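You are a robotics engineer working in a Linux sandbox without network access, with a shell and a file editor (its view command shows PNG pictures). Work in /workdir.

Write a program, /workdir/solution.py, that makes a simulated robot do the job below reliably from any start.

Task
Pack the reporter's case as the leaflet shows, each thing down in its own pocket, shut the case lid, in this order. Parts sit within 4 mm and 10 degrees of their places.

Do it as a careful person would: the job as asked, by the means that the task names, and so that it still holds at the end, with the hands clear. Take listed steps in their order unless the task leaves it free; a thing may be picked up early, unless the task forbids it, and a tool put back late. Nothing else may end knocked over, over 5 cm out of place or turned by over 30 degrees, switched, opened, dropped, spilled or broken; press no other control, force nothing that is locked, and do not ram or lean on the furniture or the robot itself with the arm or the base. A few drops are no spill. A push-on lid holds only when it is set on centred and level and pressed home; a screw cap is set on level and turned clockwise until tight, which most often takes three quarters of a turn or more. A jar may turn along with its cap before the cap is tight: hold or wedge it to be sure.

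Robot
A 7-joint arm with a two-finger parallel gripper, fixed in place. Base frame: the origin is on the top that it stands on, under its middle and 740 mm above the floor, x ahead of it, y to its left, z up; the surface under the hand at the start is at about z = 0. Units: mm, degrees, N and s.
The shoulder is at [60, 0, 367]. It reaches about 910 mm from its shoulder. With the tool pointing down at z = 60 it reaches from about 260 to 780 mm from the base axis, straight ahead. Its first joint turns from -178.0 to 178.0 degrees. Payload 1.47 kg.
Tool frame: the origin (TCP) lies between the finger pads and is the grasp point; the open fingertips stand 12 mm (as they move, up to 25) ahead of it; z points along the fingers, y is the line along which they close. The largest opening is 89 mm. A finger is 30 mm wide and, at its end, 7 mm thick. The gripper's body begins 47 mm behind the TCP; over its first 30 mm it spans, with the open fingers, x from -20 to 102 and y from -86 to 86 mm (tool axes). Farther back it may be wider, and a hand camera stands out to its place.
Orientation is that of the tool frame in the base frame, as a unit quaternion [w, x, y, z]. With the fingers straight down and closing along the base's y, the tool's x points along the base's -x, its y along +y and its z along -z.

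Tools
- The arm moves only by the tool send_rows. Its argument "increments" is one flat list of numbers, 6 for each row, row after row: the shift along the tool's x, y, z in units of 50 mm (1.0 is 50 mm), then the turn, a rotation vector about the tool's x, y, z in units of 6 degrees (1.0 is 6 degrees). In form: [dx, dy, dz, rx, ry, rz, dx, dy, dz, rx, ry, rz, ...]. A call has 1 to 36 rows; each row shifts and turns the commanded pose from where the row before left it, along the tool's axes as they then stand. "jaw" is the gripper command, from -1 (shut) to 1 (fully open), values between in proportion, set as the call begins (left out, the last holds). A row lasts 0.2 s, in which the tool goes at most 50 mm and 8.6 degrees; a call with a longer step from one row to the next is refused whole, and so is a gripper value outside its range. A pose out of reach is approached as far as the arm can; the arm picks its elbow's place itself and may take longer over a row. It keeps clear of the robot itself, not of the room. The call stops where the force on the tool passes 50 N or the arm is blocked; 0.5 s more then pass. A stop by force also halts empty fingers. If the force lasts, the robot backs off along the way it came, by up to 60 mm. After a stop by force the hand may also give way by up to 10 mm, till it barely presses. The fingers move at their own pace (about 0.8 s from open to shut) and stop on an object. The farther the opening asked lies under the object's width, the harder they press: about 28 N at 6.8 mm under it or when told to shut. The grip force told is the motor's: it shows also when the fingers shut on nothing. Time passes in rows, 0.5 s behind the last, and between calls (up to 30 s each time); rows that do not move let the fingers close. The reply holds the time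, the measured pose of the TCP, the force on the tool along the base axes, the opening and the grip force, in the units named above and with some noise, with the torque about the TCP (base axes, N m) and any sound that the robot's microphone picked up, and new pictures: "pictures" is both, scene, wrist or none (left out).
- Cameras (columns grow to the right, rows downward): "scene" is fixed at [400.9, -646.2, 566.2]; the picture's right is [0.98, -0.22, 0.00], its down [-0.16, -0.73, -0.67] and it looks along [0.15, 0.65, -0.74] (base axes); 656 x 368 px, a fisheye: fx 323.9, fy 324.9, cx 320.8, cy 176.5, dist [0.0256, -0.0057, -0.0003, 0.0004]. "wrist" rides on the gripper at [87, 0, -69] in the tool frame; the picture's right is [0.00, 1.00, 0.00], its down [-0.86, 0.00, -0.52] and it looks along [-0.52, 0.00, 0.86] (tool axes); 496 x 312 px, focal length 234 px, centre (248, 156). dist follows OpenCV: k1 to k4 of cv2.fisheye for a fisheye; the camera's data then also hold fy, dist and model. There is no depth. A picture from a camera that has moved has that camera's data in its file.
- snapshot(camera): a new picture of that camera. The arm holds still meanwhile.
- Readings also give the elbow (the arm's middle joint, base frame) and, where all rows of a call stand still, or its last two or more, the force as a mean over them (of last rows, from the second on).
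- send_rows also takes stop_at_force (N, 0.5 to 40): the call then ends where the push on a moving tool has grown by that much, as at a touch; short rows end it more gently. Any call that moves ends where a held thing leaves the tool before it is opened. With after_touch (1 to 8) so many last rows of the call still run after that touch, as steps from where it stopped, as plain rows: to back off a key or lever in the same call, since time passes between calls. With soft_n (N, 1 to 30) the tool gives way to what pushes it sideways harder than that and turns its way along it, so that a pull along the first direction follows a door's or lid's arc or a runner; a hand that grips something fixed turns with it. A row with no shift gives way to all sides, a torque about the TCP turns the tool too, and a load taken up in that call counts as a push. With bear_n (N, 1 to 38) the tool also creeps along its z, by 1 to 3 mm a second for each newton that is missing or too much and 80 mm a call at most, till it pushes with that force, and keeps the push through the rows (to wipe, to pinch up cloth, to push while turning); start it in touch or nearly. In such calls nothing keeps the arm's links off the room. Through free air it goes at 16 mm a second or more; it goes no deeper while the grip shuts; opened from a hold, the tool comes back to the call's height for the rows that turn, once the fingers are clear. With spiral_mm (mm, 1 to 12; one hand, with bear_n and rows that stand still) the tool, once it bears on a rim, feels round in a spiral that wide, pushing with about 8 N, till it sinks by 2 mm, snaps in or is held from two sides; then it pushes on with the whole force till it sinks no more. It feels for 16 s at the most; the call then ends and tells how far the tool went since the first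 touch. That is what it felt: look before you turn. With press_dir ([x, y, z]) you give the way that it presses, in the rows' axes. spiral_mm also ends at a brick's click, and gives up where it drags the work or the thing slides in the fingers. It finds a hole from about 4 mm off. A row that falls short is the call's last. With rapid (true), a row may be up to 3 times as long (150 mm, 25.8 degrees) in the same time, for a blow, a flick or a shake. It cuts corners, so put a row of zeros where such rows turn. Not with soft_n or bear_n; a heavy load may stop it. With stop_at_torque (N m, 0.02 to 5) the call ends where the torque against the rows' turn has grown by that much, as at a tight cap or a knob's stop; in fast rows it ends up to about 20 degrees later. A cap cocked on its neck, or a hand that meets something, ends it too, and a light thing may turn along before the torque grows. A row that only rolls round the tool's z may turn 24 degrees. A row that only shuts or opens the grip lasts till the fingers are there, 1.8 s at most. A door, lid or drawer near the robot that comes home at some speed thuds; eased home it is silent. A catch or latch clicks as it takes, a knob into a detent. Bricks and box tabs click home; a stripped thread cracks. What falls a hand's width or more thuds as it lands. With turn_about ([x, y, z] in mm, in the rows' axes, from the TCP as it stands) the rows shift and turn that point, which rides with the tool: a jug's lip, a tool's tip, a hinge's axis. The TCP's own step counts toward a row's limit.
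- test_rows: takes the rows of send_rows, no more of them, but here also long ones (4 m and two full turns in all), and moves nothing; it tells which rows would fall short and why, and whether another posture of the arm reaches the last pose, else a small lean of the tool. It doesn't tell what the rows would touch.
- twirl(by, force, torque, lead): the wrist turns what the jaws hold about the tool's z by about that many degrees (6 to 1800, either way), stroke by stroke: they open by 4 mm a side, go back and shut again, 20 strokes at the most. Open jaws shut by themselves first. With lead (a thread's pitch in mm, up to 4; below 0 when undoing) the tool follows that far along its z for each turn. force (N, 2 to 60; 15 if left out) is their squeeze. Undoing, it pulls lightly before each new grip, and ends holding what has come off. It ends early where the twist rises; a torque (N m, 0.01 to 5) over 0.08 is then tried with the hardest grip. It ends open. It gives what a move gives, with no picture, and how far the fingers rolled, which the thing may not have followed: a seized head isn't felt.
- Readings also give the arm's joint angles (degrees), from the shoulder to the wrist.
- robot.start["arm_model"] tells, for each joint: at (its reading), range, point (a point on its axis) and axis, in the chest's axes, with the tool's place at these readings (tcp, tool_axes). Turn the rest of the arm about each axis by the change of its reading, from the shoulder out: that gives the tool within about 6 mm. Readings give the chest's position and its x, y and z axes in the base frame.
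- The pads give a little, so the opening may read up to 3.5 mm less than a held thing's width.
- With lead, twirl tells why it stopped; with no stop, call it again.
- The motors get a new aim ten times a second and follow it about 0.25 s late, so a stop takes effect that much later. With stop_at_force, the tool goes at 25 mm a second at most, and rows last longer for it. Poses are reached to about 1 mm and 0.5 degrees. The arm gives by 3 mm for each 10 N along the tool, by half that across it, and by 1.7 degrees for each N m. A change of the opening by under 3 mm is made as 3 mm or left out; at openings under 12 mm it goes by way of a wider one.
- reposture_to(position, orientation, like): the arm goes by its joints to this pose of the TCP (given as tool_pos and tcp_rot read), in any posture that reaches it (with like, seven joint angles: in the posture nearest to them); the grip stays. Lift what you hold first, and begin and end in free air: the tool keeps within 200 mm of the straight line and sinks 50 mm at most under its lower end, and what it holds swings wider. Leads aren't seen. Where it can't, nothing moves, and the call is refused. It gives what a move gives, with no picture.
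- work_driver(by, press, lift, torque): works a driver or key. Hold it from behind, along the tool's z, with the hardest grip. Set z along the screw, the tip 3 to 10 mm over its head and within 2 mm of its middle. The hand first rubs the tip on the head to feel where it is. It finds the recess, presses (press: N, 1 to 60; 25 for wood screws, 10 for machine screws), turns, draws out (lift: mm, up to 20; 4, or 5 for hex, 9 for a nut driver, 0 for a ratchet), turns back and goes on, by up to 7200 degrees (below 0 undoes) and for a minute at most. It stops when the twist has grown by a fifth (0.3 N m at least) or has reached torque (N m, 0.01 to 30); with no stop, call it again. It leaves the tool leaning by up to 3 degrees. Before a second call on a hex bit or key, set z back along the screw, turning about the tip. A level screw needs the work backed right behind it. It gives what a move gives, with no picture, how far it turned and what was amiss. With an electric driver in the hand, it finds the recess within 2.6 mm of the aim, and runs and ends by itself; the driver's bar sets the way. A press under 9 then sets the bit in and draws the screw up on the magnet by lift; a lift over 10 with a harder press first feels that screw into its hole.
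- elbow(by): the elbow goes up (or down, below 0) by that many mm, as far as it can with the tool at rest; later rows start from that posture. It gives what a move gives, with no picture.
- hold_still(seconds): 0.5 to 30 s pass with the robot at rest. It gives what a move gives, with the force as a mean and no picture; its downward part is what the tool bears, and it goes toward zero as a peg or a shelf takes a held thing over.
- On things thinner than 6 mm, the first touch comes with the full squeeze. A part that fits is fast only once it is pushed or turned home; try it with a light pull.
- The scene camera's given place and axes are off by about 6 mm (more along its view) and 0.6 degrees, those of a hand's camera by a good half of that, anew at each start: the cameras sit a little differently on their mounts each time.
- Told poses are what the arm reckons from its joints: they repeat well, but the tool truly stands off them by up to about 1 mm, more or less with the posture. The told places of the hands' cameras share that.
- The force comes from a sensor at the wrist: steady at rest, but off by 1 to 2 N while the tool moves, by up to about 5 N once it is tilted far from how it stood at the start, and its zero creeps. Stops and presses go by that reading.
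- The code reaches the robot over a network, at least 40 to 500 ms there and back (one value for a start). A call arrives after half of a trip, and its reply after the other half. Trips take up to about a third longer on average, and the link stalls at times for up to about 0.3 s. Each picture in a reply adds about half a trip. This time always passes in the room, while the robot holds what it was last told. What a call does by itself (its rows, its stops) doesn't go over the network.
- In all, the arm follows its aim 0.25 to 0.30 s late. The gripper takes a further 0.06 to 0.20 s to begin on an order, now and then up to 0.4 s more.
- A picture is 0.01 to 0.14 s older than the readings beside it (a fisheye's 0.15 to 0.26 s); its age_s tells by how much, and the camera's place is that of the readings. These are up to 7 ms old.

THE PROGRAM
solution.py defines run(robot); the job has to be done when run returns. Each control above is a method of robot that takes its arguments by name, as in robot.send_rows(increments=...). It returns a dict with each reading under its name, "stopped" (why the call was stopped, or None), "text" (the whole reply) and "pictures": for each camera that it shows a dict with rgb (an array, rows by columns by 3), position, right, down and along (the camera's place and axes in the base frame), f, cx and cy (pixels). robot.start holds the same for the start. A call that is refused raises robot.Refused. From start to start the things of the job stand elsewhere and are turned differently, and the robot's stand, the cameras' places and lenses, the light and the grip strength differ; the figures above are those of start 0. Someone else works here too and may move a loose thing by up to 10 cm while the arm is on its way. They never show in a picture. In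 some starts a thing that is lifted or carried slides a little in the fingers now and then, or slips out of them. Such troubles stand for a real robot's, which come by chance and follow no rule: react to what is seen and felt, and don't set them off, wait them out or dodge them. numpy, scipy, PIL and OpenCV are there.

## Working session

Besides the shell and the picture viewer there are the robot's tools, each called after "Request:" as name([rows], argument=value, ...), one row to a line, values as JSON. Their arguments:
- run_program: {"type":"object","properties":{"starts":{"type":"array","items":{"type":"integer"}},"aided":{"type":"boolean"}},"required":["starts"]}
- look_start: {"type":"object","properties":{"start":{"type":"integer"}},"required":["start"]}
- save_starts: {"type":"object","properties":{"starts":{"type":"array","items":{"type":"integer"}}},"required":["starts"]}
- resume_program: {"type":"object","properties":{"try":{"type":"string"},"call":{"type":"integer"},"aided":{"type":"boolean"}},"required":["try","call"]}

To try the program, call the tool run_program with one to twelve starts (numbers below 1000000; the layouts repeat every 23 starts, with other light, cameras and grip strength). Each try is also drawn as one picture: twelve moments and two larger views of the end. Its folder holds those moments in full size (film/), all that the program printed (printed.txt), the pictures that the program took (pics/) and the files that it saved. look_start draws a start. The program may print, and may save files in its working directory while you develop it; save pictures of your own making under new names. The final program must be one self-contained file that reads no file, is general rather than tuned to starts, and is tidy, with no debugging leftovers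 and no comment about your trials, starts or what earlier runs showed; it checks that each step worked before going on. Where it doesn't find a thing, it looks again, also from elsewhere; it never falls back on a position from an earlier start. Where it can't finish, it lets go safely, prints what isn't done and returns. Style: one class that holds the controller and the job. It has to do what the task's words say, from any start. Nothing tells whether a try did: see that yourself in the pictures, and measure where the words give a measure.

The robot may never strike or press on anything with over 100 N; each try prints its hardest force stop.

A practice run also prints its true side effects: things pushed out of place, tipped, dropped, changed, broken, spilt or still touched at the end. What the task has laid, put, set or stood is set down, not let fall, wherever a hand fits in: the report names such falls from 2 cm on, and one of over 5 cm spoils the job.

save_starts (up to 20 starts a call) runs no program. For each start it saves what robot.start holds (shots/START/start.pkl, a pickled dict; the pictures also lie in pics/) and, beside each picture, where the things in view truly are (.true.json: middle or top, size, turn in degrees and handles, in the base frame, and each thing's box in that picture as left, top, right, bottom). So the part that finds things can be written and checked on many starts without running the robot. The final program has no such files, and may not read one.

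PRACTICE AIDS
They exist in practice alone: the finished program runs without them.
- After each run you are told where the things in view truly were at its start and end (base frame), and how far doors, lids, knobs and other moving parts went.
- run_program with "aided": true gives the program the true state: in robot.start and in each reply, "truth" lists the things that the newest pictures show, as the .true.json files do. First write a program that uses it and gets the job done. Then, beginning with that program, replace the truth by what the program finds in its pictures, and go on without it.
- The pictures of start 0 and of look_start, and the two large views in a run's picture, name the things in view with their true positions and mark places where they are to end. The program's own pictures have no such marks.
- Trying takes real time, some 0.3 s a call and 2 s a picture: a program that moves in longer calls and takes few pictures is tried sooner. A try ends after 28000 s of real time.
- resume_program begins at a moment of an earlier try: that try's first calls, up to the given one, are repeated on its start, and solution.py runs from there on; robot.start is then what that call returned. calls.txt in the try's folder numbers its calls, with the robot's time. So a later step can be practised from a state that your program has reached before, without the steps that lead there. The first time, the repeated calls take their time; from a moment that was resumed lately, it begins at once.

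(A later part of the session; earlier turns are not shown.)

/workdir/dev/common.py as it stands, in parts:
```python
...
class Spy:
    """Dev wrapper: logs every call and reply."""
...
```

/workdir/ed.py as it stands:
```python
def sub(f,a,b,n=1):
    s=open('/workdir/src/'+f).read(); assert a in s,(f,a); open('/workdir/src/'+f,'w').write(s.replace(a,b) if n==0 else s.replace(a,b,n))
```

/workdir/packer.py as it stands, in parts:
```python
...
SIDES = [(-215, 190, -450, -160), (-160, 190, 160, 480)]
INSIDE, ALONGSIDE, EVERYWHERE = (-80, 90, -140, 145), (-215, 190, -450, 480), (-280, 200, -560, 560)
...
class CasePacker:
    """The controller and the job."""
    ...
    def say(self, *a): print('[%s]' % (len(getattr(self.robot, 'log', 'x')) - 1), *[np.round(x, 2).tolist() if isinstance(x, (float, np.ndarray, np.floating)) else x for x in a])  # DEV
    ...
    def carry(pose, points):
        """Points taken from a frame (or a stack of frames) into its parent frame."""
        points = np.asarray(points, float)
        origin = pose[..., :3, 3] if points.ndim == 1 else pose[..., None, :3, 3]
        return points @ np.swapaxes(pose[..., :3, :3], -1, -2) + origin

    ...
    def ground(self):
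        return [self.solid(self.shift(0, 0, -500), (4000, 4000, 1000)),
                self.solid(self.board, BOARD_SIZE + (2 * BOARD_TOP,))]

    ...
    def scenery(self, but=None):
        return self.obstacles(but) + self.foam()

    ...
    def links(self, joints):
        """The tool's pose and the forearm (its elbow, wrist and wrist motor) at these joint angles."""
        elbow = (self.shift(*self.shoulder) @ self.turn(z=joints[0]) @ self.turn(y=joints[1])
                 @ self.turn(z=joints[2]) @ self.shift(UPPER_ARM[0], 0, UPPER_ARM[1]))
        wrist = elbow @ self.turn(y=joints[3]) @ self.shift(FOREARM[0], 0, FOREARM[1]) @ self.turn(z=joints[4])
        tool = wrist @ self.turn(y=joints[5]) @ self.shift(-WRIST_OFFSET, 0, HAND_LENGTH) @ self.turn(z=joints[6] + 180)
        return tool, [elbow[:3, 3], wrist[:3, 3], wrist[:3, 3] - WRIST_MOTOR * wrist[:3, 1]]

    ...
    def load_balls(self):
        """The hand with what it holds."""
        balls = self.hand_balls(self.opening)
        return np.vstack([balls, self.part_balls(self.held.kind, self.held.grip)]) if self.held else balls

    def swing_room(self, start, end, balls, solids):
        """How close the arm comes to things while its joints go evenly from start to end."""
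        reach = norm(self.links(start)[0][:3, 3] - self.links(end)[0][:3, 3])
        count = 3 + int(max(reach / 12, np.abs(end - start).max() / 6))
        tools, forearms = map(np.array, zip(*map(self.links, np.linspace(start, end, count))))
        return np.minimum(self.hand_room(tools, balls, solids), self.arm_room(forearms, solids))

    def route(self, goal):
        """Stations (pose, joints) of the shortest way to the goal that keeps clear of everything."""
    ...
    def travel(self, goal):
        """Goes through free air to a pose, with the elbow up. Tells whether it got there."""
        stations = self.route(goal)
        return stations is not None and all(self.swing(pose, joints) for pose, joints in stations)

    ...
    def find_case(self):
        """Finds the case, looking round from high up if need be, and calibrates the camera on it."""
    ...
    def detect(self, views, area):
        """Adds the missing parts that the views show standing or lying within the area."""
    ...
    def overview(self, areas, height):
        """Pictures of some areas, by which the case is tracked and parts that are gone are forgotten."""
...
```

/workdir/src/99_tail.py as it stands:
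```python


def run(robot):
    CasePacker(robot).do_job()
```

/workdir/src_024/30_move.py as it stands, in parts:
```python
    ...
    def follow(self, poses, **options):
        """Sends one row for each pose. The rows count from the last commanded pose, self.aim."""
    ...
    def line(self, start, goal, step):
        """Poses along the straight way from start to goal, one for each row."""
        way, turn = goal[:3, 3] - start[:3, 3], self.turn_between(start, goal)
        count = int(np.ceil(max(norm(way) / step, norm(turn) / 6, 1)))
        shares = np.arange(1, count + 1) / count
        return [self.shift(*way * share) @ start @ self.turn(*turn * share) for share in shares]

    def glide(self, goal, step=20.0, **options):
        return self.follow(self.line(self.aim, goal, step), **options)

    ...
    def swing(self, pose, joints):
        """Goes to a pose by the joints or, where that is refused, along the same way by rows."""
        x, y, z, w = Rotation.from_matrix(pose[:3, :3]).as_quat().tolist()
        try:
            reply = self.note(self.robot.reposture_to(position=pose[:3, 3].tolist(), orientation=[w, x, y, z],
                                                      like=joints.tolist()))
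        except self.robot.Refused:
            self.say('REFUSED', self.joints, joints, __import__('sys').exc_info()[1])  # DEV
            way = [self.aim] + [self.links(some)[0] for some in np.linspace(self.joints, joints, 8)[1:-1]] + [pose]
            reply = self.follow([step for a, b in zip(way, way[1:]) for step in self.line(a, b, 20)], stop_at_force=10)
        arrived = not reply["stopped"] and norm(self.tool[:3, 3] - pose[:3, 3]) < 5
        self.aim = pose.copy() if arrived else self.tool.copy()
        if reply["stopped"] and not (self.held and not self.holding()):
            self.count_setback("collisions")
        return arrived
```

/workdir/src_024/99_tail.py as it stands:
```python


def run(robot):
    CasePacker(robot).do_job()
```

```bash
cd /workdir && grep -h REFUSED runs/02[1-5]*/say.txt | sed 's/.*\] \(.*\)$/\1/' | cut -c1-250 | sed 's/[0-9]\+/N/g' | sort | uniq -c | sort -rn | head; grep -c REFUSED runs/02[1-5]*/say.txt; grep -h REFUSED runs/025*/say.txt | cut -c1-150 | head -30; cat dev/common.py dev/full.py dev/drop.py dev/exp4.py
```

```text
     26 it found no way there; nothing moved
runs/021_start0/say.txt:1
runs/021_start10/say.txt:0
runs/021_start11/say.txt:0
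runs/021_start13/say.txt:0
runs/021_start14/say.txt:1
runs/021_start15/say.txt:0
runs/021_start3/say.txt:1
runs/021_start9/say.txt:1
runs/022_start16/say.txt:4
runs/022_start19/say.txt:5
runs/023_start11/say.txt:0
runs/023_start17/say.txt:0
runs/023_start20/say.txt:0
runs/023_start21/say.txt:0
runs/023_start22/say.txt:0
runs/023_start8/say.txt:0
runs/025_start12/say.txt:1
runs/025_start16/say.txt:2
runs/025_start17/say.txt:3
runs/025_start18/say.txt:2
runs/025_start20/say.txt:2
runs/025_start21/say.txt:3
runs/025_start22/say.txt:0
[302] REFUSED [98.0, 22.5, 1.1, 162.5, 8.5, -42.3, 0.7] [81.32, -13.02, -0.0, 157.36, -77.36, -5.42, 70.47] it found no way there; nothing moved
[88] REFUSED [-10.2, 39.6, -12.1, 96.8, -110.2, -32.2, -96.7] [22.41, 56.63, 0.0, 97.05, 87.98, -49.66, -58.41] it found no way there; nothing moved
[355] REFUSED [12.6, 38.1, -0.8, 105.9, -68.0, 32.6, 115.1] [22.59, 65.3, 0.0, 57.62, -47.27, 85.69, -51.01] it found no way there; nothing moved
[98] REFUSED [-50.1, 19.7, -2.2, 115.8, 27.6, 17.4, 141.8] [-29.02, 39.62, 0.0, 88.08, -63.09, 75.91, 117.57] it found no way there; nothing moved
[211] REFUSED [-58.0, 34.9, -1.8, 104.3, 16.8, 46.4, 107.4] [-73.38, 51.16, 0.0, 90.12, 60.89, 74.65, -140.87] it found no way there; nothing moved
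[516] REFUSED [-62.5, 39.6, -2.0, 99.0, 41.9, 53.7, 73.9] [-74.39, 49.47, 0.0, 90.33, 59.86, 75.94, -139.86] it found no way there; nothing moved
[307] REFUSED [-55.0, 38.9, 1.8, 103.6, -55.5, 29.4, -81.5] [-37.64, 56.51, 0.0, 80.65, -63.87, 73.07, 135.18] it found no way there; nothing moved
[947] REFUSED [-38.4, 31.6, -1.0, 129.1, -104.0, -38.6, 31.3] [-20.35, 4.29, 0.0, 144.49, 74.03, 33.35, -125.39] it found no way there; nothing moved
[87] REFUSED [-25.7, 37.8, 0.7, 109.3, -93.0, -34.2, -129.8] [18.3, 55.38, 0.0, 76.66, -52.39, 73.55, 94.19] it found no way there; nothing moved
[387] REFUSED [72.2, 30.9, -2.6, 118.4, -44.9, 62.3, 147.9] [34.22, 41.75, 0.0, 94.74, 23.59, 83.67, 22.93] it found no way there; nothing moved
[306] REFUSED [32.2, 38.1, 0.6, 100.1, -28.7, 62.5, -39.1] [38.9, 50.52, 0.0, 90.1, -42.42, 87.63, 150.38] it found no way there; nothing moved
[517] REFUSED [-28.5, 9.4, 0.8, 150.7, 73.1, 47.4, -152.2] [3.72, 36.94, 0.0, 100.88, -7.96, 86.65, -7.56] it found no way there; nothing moved
[593] REFUSED [0.4, 11.5, -1.9, 138.4, -34.5, 53.5, 9.3] [-12.36, 3.78, 0.0, 149.44, 43.66, 33.62, -125.62] it found no way there; nothing moved

import pickle, time as _time, traceback
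class Spy:
    """Dev wrapper: logs every call and reply."""
    def __init__(s, robot):
        s._r = robot; s.start = robot.start; s.Refused = robot.Refused; s.log = [('start', {}, robot.start)]; s.truth = robot.start.get('truth'); s.t = 0; s.cap = 900
    def __getattr__(s, name):
        f = getattr(s._r, name)
        def g(**kw):
            if len(s.log) > s.cap: raise KeyError('call cap')
            r = f(**kw); s.log.append((name, kw, r))
            if r.get('truth'): s.truth = r['truth']
            s.t = r.get('time', s.t)
            if r.get('stopped'): print('  #%d STOP' % (len(s.log) - 1), name, r['stopped'][8:].replace('the force on the tool changed by as much as was asked','touch')[:70].split(';')[0], r.get('contact_force'))
            for l in r['text'].split('\n'):
                if 'sound' in l or 'heard' in l or 'leant' in l: print('  #%d' % (len(s.log) - 1), l)
            return r
        return g
    def save(s):
        pickle.dump(s.log, open('log.pkl', 'wb'))
def verdict(robot, p):
    """what the truth last showed of each pocket (aided runs)"""
    bad = []
    if not robot.truth or p.case is None: return ''
    for q in p.pockets:
        s = p.seat(q); T = [t for _, _, r in robot.log for t in r.get('truth') or [] if NAME.get(t['name']) == q.kind and norm(t['centre'] - s[:3, 3]) < 12]
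        if not T: bad.append(q.kind + ' absent'); continue
        t = T[-1]; e = norm(t['centre'] - s[:3, 3]); dy = (t['yaw'] - p.turn_between(np.eye(4), p.case)[2] - 90 + 180) % 360 - 180
        if e > 3 or (t['tilt'] > 5 and q.kind != 'microphone') or (max(SHAPES[q.kind][1]) > 60 and abs(dy) > 5): bad.append('%s e%.0f t%d y%d' % (q.kind, e, t['tilt'], dy))
    return 'TRUTH ' + (', '.join(bad) or 'ok')
NAME={'field recorder':'recorder','interview microphone':'microphone','teal battery pack':'battery','green spare cell':'cell','barrel adaptor':'adaptor','red card wallet':'red wallet','blue card wallet':'blue wallet','white card wallet':'white wallet','gaffer tape roll':'tape','purple earphone pod':'pod','yellow wind muff':'muff','news cube':'cube'}
def run(robot):
    import io, contextlib, re, copy
    robot = Spy(robot); p = CasePacker(robot); t0 = _time.time(); p.dbg = {}; out = io.StringIO(); states = {}
    nm = p.next_move
    def next_move(pocket):
        states[len(robot.log) - 1] = (p.case, p.board, p.mount, [(t.kind, t.pose, t.level, p.pockets.index(t.pocket) if 0 else [i for i, q in enumerate(p.pockets) if q is t.pocket]) for t in p.things], list(p.barred))
        return nm(pocket)
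    p.next_move = next_move
    try:
        with contextlib.redirect_stdout(out):
            p.do_job()
    except Exception:
        out.write(traceback.format_exc())
    finally:
        robot.save(); pickle.dump((p.board, p.mount), open('cal2.pkl', 'wb')); pickle.dump(p.dbg.get('rec'), open('rec.pkl', 'wb')); pickle.dump(states, open('states.pkl', 'wb'))
        text = out.getvalue(); open('say.txt', 'w').write(text); L = text.strip().split('\n')
        print('; '.join(l[:44] for l in L[:-2] if re.search('REFIND|LOST|leant|Giving|NO |REFUSED|refind|tap [39]|passed|blocked', l))[:400]); print('\n'.join(L[-(5 if 'Traceback' in text else 1):]), 'drops', text.count('LOST'))
        print('END t=%.0f calls=%d real=%.0f takes=%d retaps=%d' % (robot.t, len(robot.log), _time.time() - t0, text.count('] take '), len(re.findall('tap [1-9]', text))), verdict(robot, p))
NAME={'field recorder':'recorder','interview microphone':'microphone','teal battery pack':'battery','green spare cell':'cell','barrel adaptor':'adaptor','red card wallet':'red wallet','blue card wallet':'blue wallet','white card wallet':'white wallet','gaffer tape roll':'tape','purple earphone pod':'pod','yellow wind muff':'muff','news cube':'cube'}
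DROP = 0.35
def run(robot):
    import io, contextlib, re, copy
    robot = Spy(robot); p = CasePacker(robot); t0 = _time.time(); p.dbg = {}; out = io.StringIO(); states = {}
    nm = p.next_move
    def next_move(pocket):
        states[len(robot.log) - 1] = (p.case, p.board, p.mount, [(t.kind, t.pose, t.level, p.pockets.index(t.pocket) if 0 else [i for i, q in enumerate(p.pockets) if q is t.pocket]) for t in p.things], list(p.barred))
        return nm(pocket)
    p.next_move = next_move
    rng = np.random.default_rng(int(abs(robot.start['pictures']['wrist']['rgb'].astype(int).sum())) % 99991); br = p.bring; dropped = {}
    robot.cap = 1200
    def bring(plan):
        k = p.held.kind
        if plan.pocket and id(plan.pocket) not in dropped and rng.random() < DROP:
            dropped[id(plan.pocket)] = 1
            st = p.route(p.over(plan.target, CARRY_HEIGHT)); u = rng.uniform(-0.1, 1.25)
            if st and len(st) == 1:
                j = p.joints + (st[0][1] - p.joints) * np.clip(u, 0, 1); j2 = p.joints + (st[0][1] - p.joints) * np.clip(u + .3, 0, 1)
                p.swing(p.links(j)[0] if u < 1 else st[0][0], j)
                print('[%d] DROP %s u=%.2f' % (len(robot.log), k, u))
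                p.follow(p.line(p.aim, p.links(j2)[0], 45) if 0 < u < 1 else [p.aim], jaw=float(2 * (p.held.width + 8) / 89 - 1)); p.set_jaws(0)
                return False
        elif plan.pocket: dropped[id(plan.pocket)] = 1
        return br(plan)
    p.bring = bring
    try:
        with contextlib.redirect_stdout(out):
            p.do_job()
    except Exception:
        out.write(traceback.format_exc())
    finally:
        robot.save(); pickle.dump((p.board, p.mount), open('cal2.pkl', 'wb')); pickle.dump(p.dbg.get('rec'), open('rec.pkl', 'wb')); pickle.dump(states, open('states.pkl', 'wb'))
        text = out.getvalue(); open('say.txt', 'w').write(text); L = text.strip().split('\n')
        print('; '.join(l[:44] for l in L[:-2] if re.search('leant|Giving|NO |REFUSED|refind|tap [39]|passed|blocked', l))[:400]); print('\n'.join(L[-(5 if 'Traceback' in text else 1):]), 'drops', text.count('LOST'))
        print('END t=%.0f calls=%d real=%.0f takes=%d retaps=%d' % (robot.t, len(robot.log), _time.time() - t0, text.count('] take '), len(re.findall('tap [1-9]', text))), verdict(robot, p))
def run(robot):
    import io, contextlib, resource
    robot = Spy(robot); p = CasePacker(robot); p.dbg = {}; out = io.StringIO(); R = []
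    with contextlib.redirect_stdout(out):
        p.find_case(); m0 = resource.getrusage(0).ru_maxrss >> 10
        p.detect(p.overview([(area, 6) for area in SIDES], 250), ALONGSIDE); m1 = resource.getrusage(0).ru_maxrss >> 10
        pk = [q for q in p.pockets if q.kind == 'muff'][0]
        for ask in (28, 31, 33, 28):
            SOFT_GRIP['muff'] = ask
            t = [t for t in p.things if t.kind == 'muff'][0]; plan = p.plan_to_pocket(t, pk); n = len(robot.log)
            if not plan or not p.take(t, plan): R.append('fail'); continue
            g = t.grip.copy(); a = p.aim.copy(); W = [(r['grip_width'], r['grip_force']) for _, _, r in robot.log[-3::2]]
            p.travel(p.over(plan.target, CARRY_HEIGHT)); p.travel(a); p.check_grip(p.look())
            R.append('%d %s d%.1f' % (ask, W, norm((t.grip - g)[:3, 3])))
            plan.target, plan.pocket = plan.source, None
            p.deliver(plan)
    robot.save(); open('say.txt','w').write(out.getvalue()); pickle.dump((p.board, p.mount), open('cal2.pkl', 'wb'))
    print(' | '.join(R), 'MB', m0, m1, resource.getrusage(0).ru_maxrss >> 10)
```

```bash
cd /workdir && cat src/40_see.py src/70_plan.py
```

```text
    # ------------------------------------------------------------------ pictures

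    def camera_pose(self, picture):
        pose = self.shift(*picture["position"])
        axes = np.array([picture["right"], picture["down"], picture["along"]], float).T
        pose[:3, :3] = Rotation.from_matrix(axes).as_matrix()
        return pose

    def make_view(self, picture):
        """A hand-camera picture, scaled so that its usual grey is 1 in each colour, with its camera."""
        image = cv2.GaussianBlur(picture["rgb"].astype(np.float32), (0, 0), 0.7) + 4
        pixels = image[::4, ::4].reshape(-1, 3)
        tint = pixels / pixels.mean(1, keepdims=True)
        spread = np.ptp(tint, axis=1)
        grey = spread <= max(0.35, np.percentile(spread, 20))
        image /= np.median(tint[grey], axis=0) * np.median(pixels[grey])
        grain = np.median(np.abs(np.diff(image[::4], axis=1)))
        return Record(image=image, told=self.tool @ self.lens, tool=self.tool.copy(), opening=self.opening,
                      focal=picture["f"], centre=np.array([picture["cx"] - 0.5, picture["cy"] - 0.5]),
                      faint=0.02 + 2 * grain, edges={}, tones={})

    def look(self):
        return self.make_view(self.pause(pictures="wrist")["pictures"]["wrist"])

    def eye(self, view):
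        return (view.told @ self.mount)[:3, 3]

    def project(self, view, points, mount=None):
        local = self.carry(inv(view.told @ (self.mount if mount is None else mount)), points)
        return local[..., :2] / np.maximum(local[..., 2:], 1) * view.focal + view.centre

    @staticmethod
    def sample(image, pixels, smooth=cv2.INTER_LINEAR):
        """The image's values at a list or a grid of pixel places."""
        places = np.asarray(pixels, np.float32)
        values = cv2.remap(image, places if places.ndim == 3 else places[None], None, smooth,
                           borderMode=cv2.BORDER_REPLICATE)
        return values if places.ndim == 3 else values[0]

    def finger_solids(self, view):
        y, z = view.opening / 2, self.tip(view.opening)
        parts = [(y + 3.5, z - 20, (31, 7, 40)), (y + 9, z - 28, (18, 10, 40)), (y + 21, z - 66, (36, 40, 64))]
        return [self.solid(view.tool @ self.shift(0, side * out, ahead), size)
                for side in (-1, 1) for out, ahead, size in parts]

    def in_sight(self, view, points, solids):
        pixels = self.project(view, points)
        inside = ((pixels > 4) & (pixels < np.array(view.image.shape[1::-1]) - 5)).all(1)
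        return inside & ~self.hidden(self.eye(view), points, solids + self.finger_solids(view))

    def clarity(self, view, points):
        """How much a view counts for points, from 1 for near ones to 0 for those too far off to make out."""
        return self.ramp(norm(points - self.eye(view), axis=-1), 500, 240)

    def viewpoints(self, area, height):
        """Free tool poses, with their joint angles, that look at an area of the board frame from this height."""
        middle, poses = self.carry(self.board, (np.mean(area[:2]), np.mean(area[2:]), 0)), []
        extent = self.board[:3, :2] * np.maximum((np.ptp(area[:2]) / 2, np.ptp(area[2:]) / 2), 0.45 * height)
        for place in product(np.linspace(-1, 1, 5), repeat=2):
            eye = middle + extent @ place + height * UP
            targets = [middle + extent @ (0.4 * np.add(place, aside)) for aside in ((1, 0), (-1, 0), (0, 1), (0, -1))]
            for target, roll in product([middle] + targets, np.radians(np.arange(0, 360, 30))):
                along = (target - eye) / norm(target - eye)
                right = np.cross([np.cos(roll), np.sin(roll), 0], along)
                camera = self.shift(*eye)
                camera[:3, :3] = np.c_[right, np.cross(along, right), along * norm(right)] / norm(right)
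                poses.append(camera @ inv(self.lens))
        poses = np.array(poses)
        arm = self.postures(poses)
        good = np.flatnonzero(arm.usable & (arm.joints[:, 5] > 15) & (arm.joints[:, 1] > -20) & (poses[:, 2, 2] < -0.6))
        solids = self.fixtures() + [self.solid(np.eye(4), (4000, 4000, 130))]
        good = good[np.minimum(self.hand_room(poses[good], self.load_balls(), solids),
                               self.arm_room(arm.forearms[good], solids)) > 25]
        return poses[good], arm.joints[good]

    def survey(self, area, count, height, level=25.0, whole=False):
        """Pictures of an area of the board frame, or each of the whole of it, from where they best add to the others."""
        x, y = np.meshgrid(np.linspace(*area[:2], 8), np.linspace(*area[2:], 8))
        points = self.carry(self.board, np.c_[x.ravel(), y.ravel(), np.full(x.size, level)])
        poses, joints = self.viewpoints(area, height)
        cameras, first = poses @ self.lens, self.first_view
        local = self.carry(inv(cameras), points)
        across, down = np.moveaxis(local[..., :2] / np.maximum(local[..., 2:], 1) * first.focal / first.centre, -1, 0)
        seen = (np.abs(across) < 0.93) & (np.abs(down) < 0.9) & ((down < 0.15) | (np.abs(across) > 0.35 * down + 0.08))
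        for eye in np.unique(cameras[:, :3, 3].round(), axis=0):
            seen[norm(cameras[:, :3, 3] - eye, axis=1) < 2] &= ~self.hidden(eye, points, self.lid_solids(), 10)
        rays = points - cameras[:, None, :3, 3]
        squares = (rays ** 2).sum(2)[..., None, None]
        gains = (np.eye(3) - rays[..., None] * rays[..., None, :] / squares) * (height ** 2 / squares) ** 2
        gains *= (seen * seen.mean(1, keepdims=True) ** (8 * whole))[..., None, None]
        known, views, shunned = 0.15 * np.eye(3), [], np.zeros(len(poses))
        for _ in range(2 * count if len(poses) else 0):
            doubt = np.log(np.trace(inv(known + gains), axis1=2, axis2=3).mean(1))
            best = np.argmin(doubt + shunned + np.abs(joints - self.joints).max(1) / 1500)
            if self.travel(poses[best]):
                views.append(self.look())
                known = known + gains[best]
            shunned += np.abs(joints - joints[best])[:, :4].max(1) < 8
            if len(views) == count:
                break
        return views

    def find_edges(self, view, pixels, normals, reach, sense):
        """Along each normal: how far off the clearest near edge lies, and its strength.

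        The sense is 1 for an edge from dark to light, -1 for the other way and 0 for any edge.
        """
        steps = np.arange(-reach - 1, reach + 1.1, 0.5)
        places, along = pixels[:, None] + normals[:, None] * steps[:, None], normals[:, None, ::-1] * (1, -1)
        profile = sum(self.sample(view.image, places + side * along, cv2.INTER_CUBIC) for side in (-1, 0, 1)) / 3
        change = profile[:, 2:] - profile[:, :-2]
        sense = np.reshape(sense, (-1, 1))
        slope = np.where(sense, sense * change.mean(2), np.sqrt((change ** 2).mean(2)))
        before, middle, after = slope[:, :-2], slope[:, 1:-1], slope[:, 2:]
        steps = steps[2:-2]
        peaks = (middle >= before) & (middle > after) & (middle > 0)
        merit = np.sqrt(np.clip(middle, 0, 0.25)) * peaks * np.exp(-0.7 * (steps / reach) ** 2)
        best = np.arange(len(pixels)), merit.argmax(1)
        curve = np.minimum(before[best] + after[best] - 2 * middle[best], -1e-6)
        offsets = steps[best[1]] + np.clip(0.25 * (before[best] - after[best]) / curve, -0.25, 0.25)
        return offsets, middle[best] * peaks[best]

    @staticmethod
    def descend(misses, count, scale, stiffness):
        """One robust Gauss-Newton step for count parameters that start at zero."""
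        now = misses(np.zeros(count))
        slopes = np.array([(misses(step) - now) / 0.01 for step in 0.01 * np.eye(count)]).T
        change = np.zeros(count)
        for _ in range(4):
            weighted = slopes.T / (1 + ((now + slopes @ change) / scale) ** 2)
            change = -np.linalg.solve(weighted @ slopes + stiffness * np.eye(count), weighted @ now)
        return change

    # ------------------------------------------------------------------ planning grasps

    @lru_cache(maxsize=None)
    def holds(self, kind):
        """The ways to hold a part: the tool's poses in the part's frame, the widths, and costs for a weak hold.

        A long box can also be held askew, by its edges, which is good enough to fetch it from far away,
        and a short part by its ends, to fetch it from beside a wall.
        """
        shape, size = SHAPES[kind]
        tools, widths, costs = [], [], []
        yaws = [0] if size[0] == size[1] else [0, 180] if size[0] > 60 else [0, 90]
        for roll, yaw in [(0, yaw) for yaw in yaws] + [(90, yaw) for yaw in yaws if yaw != 90 and size[2] < 60]:
            frame, flat = self.turn(x=roll) @ self.turn(z=yaw), shape == "box" or roll > 0
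            length, width, height = np.abs(size @ frame[:3, :3]).round()
            x, z = np.meshgrid(np.arange(1 - length / 2, length / 2, 2.0) if flat else [0.0],
                               np.arange(1 - height / 2, height / 2 - 0.5))
            face = np.c_[x.ravel(), np.zeros(x.size), z.ravel()]
            if shape == "round":
                face = face[norm(face, axis=1) < 0.4 * length if flat
                            else np.interp(face[:, 2], *self.profile(kind).T) > width / 2 - 0.6]
            for pitch in np.arange(-180, 180, 7.5):
                turn = self.turn(y=pitch) @ self.turn(x=180)
                across, _, ahead = (face @ turn[:3, :3]).T
                for aside, depth in product(np.arange(-40, 41, 4), np.arange(-24, 16, 1.5)):
                    touch = self.ramp(np.abs(across - aside), 15, 10) * self.ramp(np.abs(depth - 15 - ahead), 15, 11)
                    extent = np.sqrt(2 * touch.sum()) if flat else touch.sum()
                    if extent > 6:
                        lever = abs(touch @ face[:, np.argmax(size)]) / touch.sum() * (max(size) > 60)
                        costs.append(120 / extent + 0.15 * lever + 0.25 * abs(touch @ across / touch.sum() - aside))
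                        tools.append(frame @ turn @ self.shift(aside, 0, depth - self.tip(width - 1.5)))
                        widths.append(width)
        tools, widths = np.array(tools), np.array(widths)
        costs = np.array(costs) + 20 * (widths == size[2]) * (size[0] < 60)
        found, plain = [(tools, widths, costs)], widths == size[1]
        for roll in (-28, -21, -14, -7, 7, 14, 21, 28) if size[0] > 60 else ():
            width = 2 * self.half_height(kind, self.turn(x=90 - abs(roll)))
            found.append((self.turn(x=roll) @ tools[plain], np.full(plain.sum(), width), costs[plain] + 15 + abs(roll)))
        return [np.concatenate(column) for column in zip(*found)]

    def twins(self, kind, pose):
        """The poses in which the part fills the same space and looks the same."""
        shape, size = SHAPES[kind]
        if shape == "round":
            towards = pose[2, :2] if abs(pose[2, 2]) < 0.99 else self.case[:3, 0] @ pose[:3, :2]
            pose = pose @ self.turn(z=np.degrees(np.arctan2(towards[1], towards[0])))
        step = 10 if shape == "round" else 90 if size[0] == size[1] else 180 if size[0] < 60 else 360
        return np.array([pose @ self.turn(z=yaw) for yaw in range(0, 360, step)])

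    def seat(self, pocket, kind=None):
        """The pose of a pocket's part, or another, in it: grille, dots and red button point along the case's y."""
        kind = kind or pocket.kind
        size = SHAPES[kind][1]
        turn = self.turn(x=-90) if size[2] > 100 else self.turn(z=90) if size[0] > 60 else np.eye(4)
        return self.case @ self.shift(pocket.x, pocket.y, pocket.floor + self.half_height(kind, turn)) @ turn

    @staticmethod
    def lean_cost(cosine, steepest):
        lean = np.degrees(np.arccos(np.clip(cosine, -1, 1))) / steepest
        return np.where(lean < 1, 20 * lean ** 2 + 5 * lean, np.inf)

    def access(self, thing, poses, holds, opening, floors, steepest):
        """For each hold, the least cost of having the hand on the part at one of these poses, and which."""
        tools = (poses[None] @ holds[:, None]).reshape(-1, 4, 4)
        costs = self.lean_cost(-tools[:, 2, 2], steepest)
        obstacles = self.obstacles(but=thing)
        balls = self.hand_balls(opening)
        balls[balls[:, 3] > 7, 3] += 2

        def charge(cost_of):
            live = np.flatnonzero(np.isfinite(costs))
            if len(live):
                costs[live] += cost_of(tools[live])

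        def tightness(room, least):
            return np.where(room > least, 25 / np.maximum(room, 0.1) - 25 / 8, np.inf)

        def reach(some):
            arm = self.postures(some)
            free = arm.usable & (self.arm_room(arm.forearms, obstacles) > 8)
            return np.where(free, 6 * self.ramp(arm.span, 610, 645) + 6 * self.ramp(arm.joints[:, 3], 150, 175)
                            + 6 * self.ramp(arm.joints[:, 5], 25, 0), np.inf)

        def way_in(some):
            ways = [some @ self.shift(0, 0, -back) for back in (0, 20, APPROACH)] + [self.shift(0, 0, 45) @ some]
            return tightness(np.min([self.hand_room(way, balls, obstacles, 8.0) for way in ways], axis=0), 0.7)

        failures = sum(((tools[:, :3, :3] * barred[:3, :3]).sum((1, 2)) > 2.7)
                       & (norm(tools[:, :3, 3] - barred[:3, 3], axis=1) < 25) for barred in self.barred)
        costs += np.where(failures > 1, np.inf, 30 * failures)
        charge(lambda some: np.where(self.hand_room(some, self.finger_balls(opening - 6), floors) > 1.2, 0, np.inf))
        charge(lambda some: np.where(self.hand_room(some, balls, obstacles + floors, 1.0) > 0.7, 0, np.inf))
        charge(reach)
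        charge(lambda some: 0.1 * reach(some @ self.shift(0, 0, -APPROACH)) + 0.1 * reach(self.shift(0, 0, 80) @ some))
        charge(way_in)
        costs = costs.reshape(len(holds), len(poses))
        return costs.min(1), costs.argmin(1)

    def plan(self, thing, targets, pocket=None):
        """The best hold for taking a thing to one of the target poses, or None."""
        floors, steepest = self.ground(), 46 if pocket else 62
        if not len(targets):
            return None
        if thing is self.held:
            hold = inv(thing.grip)
            (cost,), (where,) = self.access(thing, targets, hold[None], thing.width + RELEASE,
                                            floors + self.foam(pocket), steepest + 8)
            return Record(hold=hold, target=targets[where], pocket=pocket) if cost < np.inf else None
        holds, widths, costs = self.holds(thing.kind)
        sources = self.twins(thing.kind, thing.pose)
        bounds = costs.copy()
        for poses, limit in ((sources, 62), (targets, steepest)):
            bounds += self.lean_cost((-poses[:, 2, :3] @ holds[:, :3, 2].T).max(0), limit)
        best = Record(cost=np.inf)
        for width in np.intersect1d(widths, SHAPES[thing.kind][1] if pocket else widths):
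            order = [i for i in np.argsort(bounds) if widths[i] == width and bounds[i] < np.inf]
            size = 6000 // max(len(sources), len(targets))
            for batch in (np.array(order[first:first + size]) for first in range(0, len(order), size)):
                if bounds[batch[0]] > best.cost - 1:
                    break
                put, where = self.access(thing, targets, holds[batch], width + RELEASE, floors + self.foam(pocket), steepest)
                batch, where, put = (values[put < np.inf] for values in (batch, where, put))
                for margin, penalty in ((10, 0), (5, 5)) if len(batch) else ():
                    take, which = self.access(thing, sources, holds[batch], width + margin,
                                              floors + self.foam(thing.pocket), 62)
                    total = costs[batch] + put + take + penalty
                    i = total.argmin()
                    if total[i] < best.cost:
                        best = Record(cost=total[i], hold=holds[batch[i]], width=width, opening=width + margin,
                                      source=sources[which[i]], target=targets[where[i]], pocket=pocket)
        return best if best.cost < np.inf else None

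    def plan_to_pocket(self, thing, pocket):
        seat = self.seat(pocket)
        upright = thing.kind == "microphone" or thing.pose[2, 2] > 0.7 or thing is self.held
        return self.plan(thing, self.twins(thing.kind, seat), pocket) if upright else None

    def free_spots(self, thing, away):
        """A few places on the board for a thing, free and in easy reach, the best first."""
        x, y = np.meshgrid(np.arange(-20, 131, 15.0), [side * y for side in (-1, 1) for y in range(190, 371, 15)])
        spots = self.carry(self.board, np.c_[x.ravel(), y.ravel(), np.full(x.size, BOARD_TOP)])
        room = np.min([self.distance(solid, spots + 10 * UP) for solid in self.scenery(but=thing)], axis=0)
        way, reach = (norm((spots - point)[:, :2], axis=1) for point in (thing.pose[:3, 3], self.shoulder))
        merit = (np.minimum(room, 45 + max(SHAPES[thing.kind][1]) / 3) - 0.03 * way - 100 * (way < away)
                 - 0.3 * np.maximum(np.abs(reach - 510) - 130, 0))
        for _ in range(4):
            spot = spots[merit.argmax()]
            merit[norm(spots - spot, axis=1) < 60] = -np.inf
            yield spot

    def poses_at(self, thing, spot, turn):
        """The poses, all round, in which a thing can rest at a spot on the board without touching another."""
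        middle = self.shift(*spot + UP * self.half_height(thing.kind, turn))
        poses = np.array([middle @ self.turn(z=yaw) @ turn for yaw in range(0, 360, 15)])
        balls = self.part_balls(thing.kind, np.eye(4))
        feet = self.carry(inv(self.board) @ poses, 0.7 * balls[:, :3])[..., :2]
        on_board = (np.abs(feet) < np.divide(BOARD_SIZE, 2)).all((1, 2))
        return poses[on_board & (self.hand_room(poses, balls, self.scenery(but=thing)) > 14)]

    def plan_to_board(self, thing, away=0.0):
        """A plan to set a thing down on the free board: upright, or else lying so that it can then be stood up."""
        upright, *lying = [turn for turn, _ in self.rests(thing.kind)]
        for spot in self.free_spots(thing, away):
            plan = self.plan(thing, self.poses_at(thing, spot, upright))
            if plan:
                return plan
        for spot, turn in product(self.free_spots(thing, max(away, 60)), lying):
            for pose in sorted(self.poses_at(thing, spot, turn), key=lambda pose: pose[:3, 2] @ spot)[:12:2]:
                plan = self.plan(thing, self.twins(thing.kind, pose))
                laid = Record(kind=thing.kind, pose=pose, pocket=None)
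                if plan and self.plan(laid, self.poses_at(thing, spot, upright)):
                    return plan
        return None
```

```bash
cd /workdir && cat ed.py && python - <<'E'
from ed import sub
sub('30_move', '''        stations = self.route(goal)
        return stations is not None and all(self.swing(pose, joints) for pose, joints in stations)

    def swing(self, pose, joints):
        """Goes to a pose by the joints or, where that is refused, along the same way by rows."""
''', '''        for _ in range(3):
            for pose, joints in self.route(goal) or [(None, None)]:
                if pose is None or not self.swing(pose, joints):
                    return False
                if pose is goal:
                    return True
                if np.abs(self.joints - joints).max() > 20:
                    break
        return False

    def swing(self, pose, joints, splits=3):
        """Goes to a pose by the joints. Where that is refused, it goes by halves, and a short way by rows."""
''') if 0 else None
E
sed -n 1,20p build.sh
```

```text
def sub(f,a,b,n=1):
    s=open('/workdir/src/'+f).read(); assert a in s,(f,a); open('/workdir/src/'+f,'w').write(s.replace(a,b) if n==0 else s.replace(a,b,n))
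#!/bin/bash
# usage: build.sh [dev tail]   (no argument: final, DEV lines stripped)
cd /workdir
cat src/[0-8]*.py > packer.py
if [ -n "$1" ]; then cat packer.py dev/common.py "$1" > solution.py; else cat packer.py src/99_tail.py | grep -v '# DEV$' > solution.py; fi
python3 -m py_compile solution.py
```

```bash
cd /workdir && python - <<'E'
from ed import sub
sub('30_move.py', '''        stations = self.route(goal)
        return stations is not None and all(self.swing(pose, joints) for pose, joints in stations)

    def swing(self, pose, joints):
        """Goes to a pose by the joints or, where that is refused, along the same way by rows."""
''', '''        stations = self.route(goal)
        for _ in range(7):
            if not stations or not self.swing(*stations[0]):
                break
            if len(stations) == 1:
                return True
            as_planned = np.abs(self.joints - stations[0][1]).max() < 20
            stations = stations[1:] if as_planned else self.route(goal)
        return False

    def swing(self, pose, joints, splits=3):
        """Goes to a pose by the joints. Where that is refused, it goes by halves, and at last by rows."""
''')
sub('30_move.py', '''            way = [self.aim] + [self.links(some)[0] for some in np.linspace(self.joints, joints, 8)[1:-1]] + [pose]
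            reply = self.follow([step for a, b in zip(way, way[1:]) for step in self.line(a, b, 20)], stop_at_force=10)
''', '''            middle = (self.joints + joints) / 2
            if splits:
                return self.swing(self.links(middle)[0], middle, splits - 1) and self.swing(pose, joints, splits - 1)
            reply = self.glide(pose, stop_at_force=10)
''')
sub('30_move.py', "self.say('REFUSED', self.joints, joints, __import__('sys').exc_info()[1])", "self.say('REFUSED', splits, self.joints, joints)")
import re, glob, ast
P = []
for f in sorted(glob.glob('runs/02[1-5]*/say.txt')):
    for l in open(f):
        if 'REFUSED' in l:
            a, b = re.findall(r'\[[-0-9., ]+,[-0-9., ]+\]', l); P.append((ast.literal_eval(a), ast.literal_eval(b)))
open('dev/exp5.py', 'w').write('PAIRS = %r\n' % P + '''
def run(robot):
    import io, contextlib
    robot = Spy(robot); p = CasePacker(robot); p.dbg = {}; R = []
    for a, b in PAIRS:
        a, b = np.array(a), np.array(b); off = 100 - (a[0] + b[0]) / 2; a[0] += off; b[0] += off
        home = np.array([100, 0, 0, 110, 0, 70, a[6] / 2])
        out = io.StringIO()
        with contextlib.redirect_stdout(io.StringIO()):
            p.swing(p.links(home)[0], home); ok0 = p.swing(p.links(a)[0], a); e0 = np.abs(p.joints - a).max()
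        n = len(robot.log); j0 = p.joints.copy()
        with contextlib.redirect_stdout(out):
            ok = p.swing(p.links(b)[0], b)
        J = np.array([r['joint angles'] for _, _, r in robot.log[n:]]); L = np.linspace(j0, b, 60)
        dev = max(np.abs(L - j).max(1).min() for j in J)
        R.append('%d%d e0=%.0f ref=%s rows=%d dev=%.0f end=%.0f' % (ok0, ok, e0, ''.join(l.split()[2] for l in out.getvalue().split('\\n') if 'REFUSED' in l), sum(x[0] == 'send_rows' for x in robot.log[n:]), dev, np.abs(p.joints - b).max()))
    print(' | '.join(R))
''')
E
./build.sh dev/exp5.py
```

```text
(no output)
```

Request:
run_program(starts=[6], aided=true)

```text
start 6: the program crashed; ended at 60 s after 32 calls; force stops 3, the hardest at 122 N; side effects: none; picture: runs/028_start6/film.png
truly, at the start (base frame, mm): field recorder middle [499.0, -595.0, 25.0], turned -15.0 degrees; interview microphone middle [329.0, -520.0, 26.0], turned 90.0 degrees; teal battery pack middle [416.0, -478.0, 25.0], turned 104.0 degrees; green spare cell middle [217.0, -404.0, 25.0], turned 64.0 degrees; green spare cell middle [190.0, -529.0, 7.0], turned -89.0 degrees; green spare cell middle [233.0, -492.0, 35.0], turned -55.0 degrees; green spare cell middle [467.0, -447.0, 35.0], turned 22.0 degrees; barrel adaptor middle [308.0, 195.0, 10.0], turned 180.0 degrees; barrel adaptor middle [265.0, 45.0, 40.0], turned 90.0 degrees; barrel adaptor middle [301.0, -1.0, 36.0], turned 124.0 degrees; red card wallet middle [386.0, 163.0, 31.0], turned 149.0 degrees; blue card wallet middle [272.0, -50.0, 31.0], turned -63.0 degrees; white card wallet middle [503.0, 207.0, 6.0], turned -87.0 degrees; gaffer tape roll middle [410.0, 15.0, 23.0], turned 33.0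 degrees; purple earphone pod middle [387.0, 90.0, 23.0], turned 36.0 degrees; yellow wind muff middle [541.0, 4.0, 33.0], turned 1.0 degrees
truly, at the end (base frame, mm): field recorder middle [499.0, -595.0, 25.0], turned -15.0 degrees; interview microphone middle [329.0, -520.0, 26.0], turned 90.0 degrees; teal battery pack middle [416.0, -478.0, 25.0], turned 104.0 degrees; green spare cell middle [217.0, -404.0, 25.0], turned 64.0 degrees; green spare cell middle [190.0, -529.0, 7.0], turned -89.0 degrees; green spare cell middle [233.0, -492.0, 35.0], turned -55.0 degrees; green spare cell middle [467.0, -447.0, 35.0], turned 22.0 degrees; barrel adaptor middle [308.0, 195.0, 10.0], turned 180.0 degrees; barrel adaptor middle [265.0, 45.0, 40.0], turned 90.0 degrees; barrel adaptor middle [301.0, -1.0, 36.0], turned 124.0 degrees; red card wallet middle [386.0, 163.0, 31.0], turned 149.0 degrees; blue card wallet middle [272.0, -50.0, 31.0], turned -63.0 degrees; white card wallet middle [503.0, 207.0, 6.0], turned -87.0 degrees; gaffer tape roll middle [410.0, 15.0, 23.0], turned 33.0 degrees; purple earphone pod middle [387.0, 90.0, 23.0], turned 36.0 degrees; yellow wind muff middle [541.0, 4.0, 33.0], turned 1.0 degrees
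Traceback (most recent call last):
  File "solution.py", line 1955, in run
    ok = p.swing(p.links(b)[0], b)
  File "solution.py", line 544, in swing
    self.count_setback("collisions")
    ~~~~~~~~~~~~~~~~~~^^^^^^^^^^^^^^
  File "solution.py", line 429, in count_setback
    raise RuntimeError(f"too many {kind}")
RuntimeError: too many collisions
```

View /workdir/runs/028_start6/film.png

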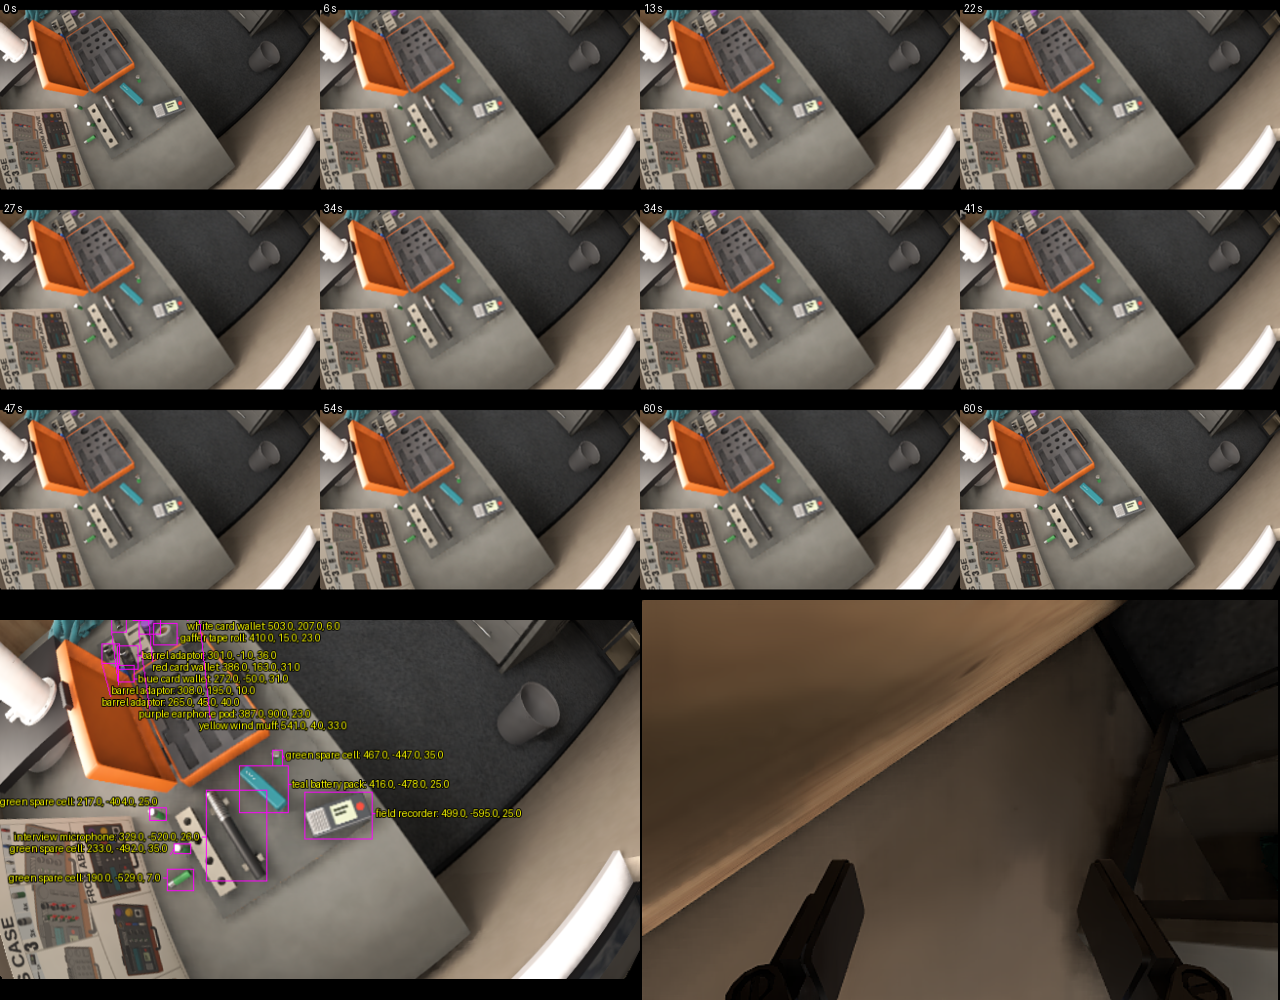

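```bash
cd /workdir && cut -c1-260 runs/028_start6/calls.txt; head -c 1500 dev/exp5.py
```

```text
1 4.2 s reposture_to
2 5.9 s reposture_to
3 10.4 s reposture_to
4 13.2 s reposture_to
5 15.6 s reposture_to
6 18.1 s reposture_to
7 21.5 s reposture_to
8 23.7 s reposture_to
9 27.2 s reposture_to
10 29.7 s reposture_to
11 31.6 s reposture_to
12 33.8 s send_rows
13 37.5 s reposture_to
14 40.7 s reposture_to
15 43.9 s reposture_to
16 46.6 s reposture_to
17 49.0 s reposture_to
18 51.0 s reposture_to
19 53.9 s send_rows
20 56.6 s send_rows
21 60.1 s reposture_to
PAIRS = [([48.0, 12.1, 1.8, 137.5, -20.6, 57.2, -20.0], [26.68, 40.24, 0.0, 108.98, -40.75, 82.25, 157.31]), ([-14.1, 67.0, -2.2, 43.9, 19.2, 70.4, 136.0], [21.83, 16.23, 0.0, 124.55, -24.11, 35.69, -93.72]), ([-54.0, 38.8, 0.5, 103.9, -55.0, 28.9, -81.4], [-37.68, 56.42, 0.0, 80.75, -63.9, 73.04, 135.18]), ([72.0, 23.4, 0.3, 159.7, 26.3, -40.1, 2.1], [51.55, -13.68, -0.0, 155.71, -78.61, 4.39, 84.28]), ([18.0, 38.4, 0.2, 108.1, 87.3, -30.3, 128.6], [-19.43, 58.53, 0.0, 62.29, 49.88, 81.32, -85.84]), ([99.7, 40.5, 3.9, 84.4, -13.0, 96.6, -154.7], [0.92, 16.5, 0.0, 121.13, 52.38, 21.58, 14.55]), ([20.6, 42.7, 0.5, 107.4, 100.0, -30.0, -54.3], [3.92, 20.81, 0.0, 123.16, -78.05, 21.81, 107.9]), ([13.1, 38.3, -1.0, 105.7, -67.4, 33.2, 115.3], [22.53, 65.17, 0.0, 57.86, -47.31, 85.58, -50.96]), ([29.3, 26.6, 0.1, 133.8, 96.6, -43.4, -28.2], [7.01, 61.82, 0.0, 53.33, -41.06, 86.53, -57.23]), ([-22.4, 30.3, 11.5, 113.3, -43.2, 9.1, -138.3], [13.25, 56.85, 0.0, 69.33, -58.29, 82.25, 127.54]), ([-7.1, 61.6, 2.3, 60.8, -0.2, 43.8, -97.1], [-13.29, 52.17, 0.0, 73.85, 16.07, 58.29, 157.71]), ([81.5, 25.2, 1.0, 121.6, -29.3, 56.0, -31.6], [78.91, 53.31, 0.0, 83.54, -22.72, 99.62, 162.24]), ([65.5, 18.9, -2.7, 139.4, -69.1, 48.1, 150.2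], [42.75, 42.96, 0.0, 93.98, -1.59, 88.04, -1.54]), ([98.0, 22.5, 1.1, 162.5, 8.5, -42.3, 0.7], [81.32, -13.02, -0.0, 157.36, -77.36, -5.42, 70.47]), ([-10.2, 39.6, -12.1, 96.8, -110.2, -32.2, -96.7], [22.41, 56.63, 0.0, 97.05, 87.98, -49.66, -58.41]), ([12.
```

```bash
cd /workdir && head -1 dev/exp5.py > /tmp/h && cat /tmp/h - > dev/exp5.py <<'E'
def run(robot):
    import io, contextlib
    robot = Spy(robot); p = CasePacker(robot); p.dbg = {}; R = []
    with contextlib.redirect_stdout(io.StringIO()):
        p.find_case(); p.detect(p.overview([(area, 6) for area in SIDES], 250), ALONGSIDE)
    for a0, b0 in PAIRS:
        best = None
        for off in range(-120, 60, 8):
            a, b = np.array(a0), np.array(b0); a[0] += off; b[0] += off
            T = p.carry(inv(p.board), np.array([p.links(j)[0][:3, 3] for j in np.linspace(a, b, 7)]))
            if (np.abs(T[:, 1]) > 480).any() or (T[:, 0] < -200).any() or (T[:, 0] > 330).any(): continue
            r = p.swing_room(a, b, p.load_balls(), p.scenery() + p.ground()).min()
            if r > 22 and (best is None or r - 0.001 * np.abs(T[:, :2]).max() > best[0]): best = r - 0.001 * np.abs(T[:, :2]).max(), a, b
        if not best: R.append('skip'); continue
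        _, a, b = best
        out = io.StringIO()
        with contextlib.redirect_stdout(io.StringIO()):
            ok0 = p.travel(p.links(a)[0]); e0 = np.abs(p.joints - a).max()
        if not ok0 or e0 > 20: R.append('skip0'); continue
        n = len(robot.log); j0 = p.joints.copy()
        with contextlib.redirect_stdout(out):
            ok = p.swing(p.links(b)[0], b)
        J = np.array([r['joint angles'] for _, _, r in robot.log[n:]]); L = np.linspace(j0, b, 60)
        dev = max(np.abs(L - j).max(1).min() for j in J)
        R.append('%d ref=%s rows=%d dev=%.0f end=%.0f' % (ok, ''.join(l.split()[2] for l in out.getvalue().split('\n') if 'REFUSED' in l), sum(x[0] == 'send_rows' for x in robot.log[n:]), dev, np.abs(p.joints - b).max()))
    print(' | '.join(R))
E
./build.sh dev/exp5.py
```

```text
(no output)
```

Request:
run_program(starts=[6], aided=true)

```text
start 6: the program ran to its end; ended at 309 s after 90 calls; force stops 0; side effects: none; picture: runs/029_start6/film.png
truly, at the start (base frame, mm): field recorder middle [499.0, -595.0, 25.0], turned -15.0 degrees; interview microphone middle [329.0, -520.0, 26.0], turned 90.0 degrees; teal battery pack middle [416.0, -478.0, 25.0], turned 104.0 degrees; green spare cell middle [217.0, -404.0, 25.0], turned 64.0 degrees; green spare cell middle [190.0, -529.0, 7.0], turned -89.0 degrees; green spare cell middle [233.0, -492.0, 35.0], turned -55.0 degrees; green spare cell middle [467.0, -447.0, 35.0], turned 22.0 degrees; barrel adaptor middle [308.0, 195.0, 10.0], turned 180.0 degrees; barrel adaptor middle [265.0, 45.0, 40.0], turned 90.0 degrees; barrel adaptor middle [301.0, -1.0, 36.0], turned 124.0 degrees; red card wallet middle [386.0, 163.0, 31.0], turned 149.0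 degrees; blue card wallet middle [272.0, -50.0, 31.0], turned -63.0 degrees; white card wallet middle [503.0, 207.0, 6.0], turned -87.0 degrees; gaffer tape roll middle [410.0, 15.0, 23.0], turned 33.0 degrees; purple earphone pod middle [387.0, 90.0, 23.0], turned 36.0 degrees; yellow wind muff middle [541.0, 4.0, 33.0], turned 1.0 degrees
truly, at the end (base frame, mm): field recorder middle [499.0, -595.0, 25.0], turned -15.0 degrees; interview microphone middle [329.0, -520.0, 26.0], turned 90.0 degrees; teal battery pack middle [416.0, -478.0, 25.0], turned 104.0 degrees; green spare cell middle [217.0, -404.0, 25.0], turned 64.0 degrees; green spare cell middle [190.0, -529.0, 7.0], turned -89.0 degrees; green spare cell middle [233.0, -492.0, 35.0], turned -55.0 degrees; green spare cell middle [467.0, -447.0, 35.0], turned 22.0 degrees; barrel adaptor middle [265.0, 45.0, 40.0], turned 90.0 degrees; barrel adaptor middle [301.0, -1.0, 36.0], turned 124.0 degrees; red card wallet middle [386.0, 163.0, 31.0], turned 149.0 degrees; blue card wallet middle [272.0, -50.0, 31.0], turned -63.0 degrees; white card wallet middle [503.0, 207.0, 6.0], turned -87.0 degrees; gaffer tape roll middle [410.0, 15.0, 23.0], turned 33.0 degrees; yellow wind muff middle [541.0, 4.0, 33.0], turned 1.0 degrees; news cube middle [522.0, 77.0, 27.0], turned 91.0 degrees; case lid middle [241.0, -235.0, 142.0], turned to 105.0 degrees (shut 0.0, open 105.0)
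truly, parts that move: case lid turns from 0 (shut) to 105 (open) degrees: 105 at the start, 105 to 105 on the way, 105 at the end
1 ref= rows=0 dev=1 end=1 | 1 ref= rows=0 dev=1 end=1 | 1 ref= rows=0 dev=4 end=4 | 1 ref= rows=0 dev=1 end=1 | 1 ref= rows=0 dev=1 end=1 | 1 ref= rows=0 dev=3 end=3 | skip0 | 1 ref= rows=0 dev=0 end=0 | 1 ref= rows=0 dev=0 end=0 | 1 ref= rows=0 dev=4 end=4 | 1 ref= rows=0 dev=2 end=2 | 1 ref= rows=0 dev=4 end=4 | 1 ref= rows=0 dev=0 end=0 | 1 ref= rows=0 dev=1 end=1 | skip0 | 1 ref= rows=0 dev=0 end=0 | 1 ref= rows=0 dev=3 end=3 | 1 ref= rows=0 dev=1 end=1 | 1 ref= rows=0 dev=2 end=2 | 1 ref= rows=0 dev=3 end=3 | skip0 | 1 ref=3 rows=0 dev=1 end=1 | 1 ref= rows=0 dev=0 end=0 | 1 ref= rows=0 dev=1 end=1 | 1 ref= rows=0 dev=0 end=0 | 1 ref= rows=0 dev=4 end=4
```

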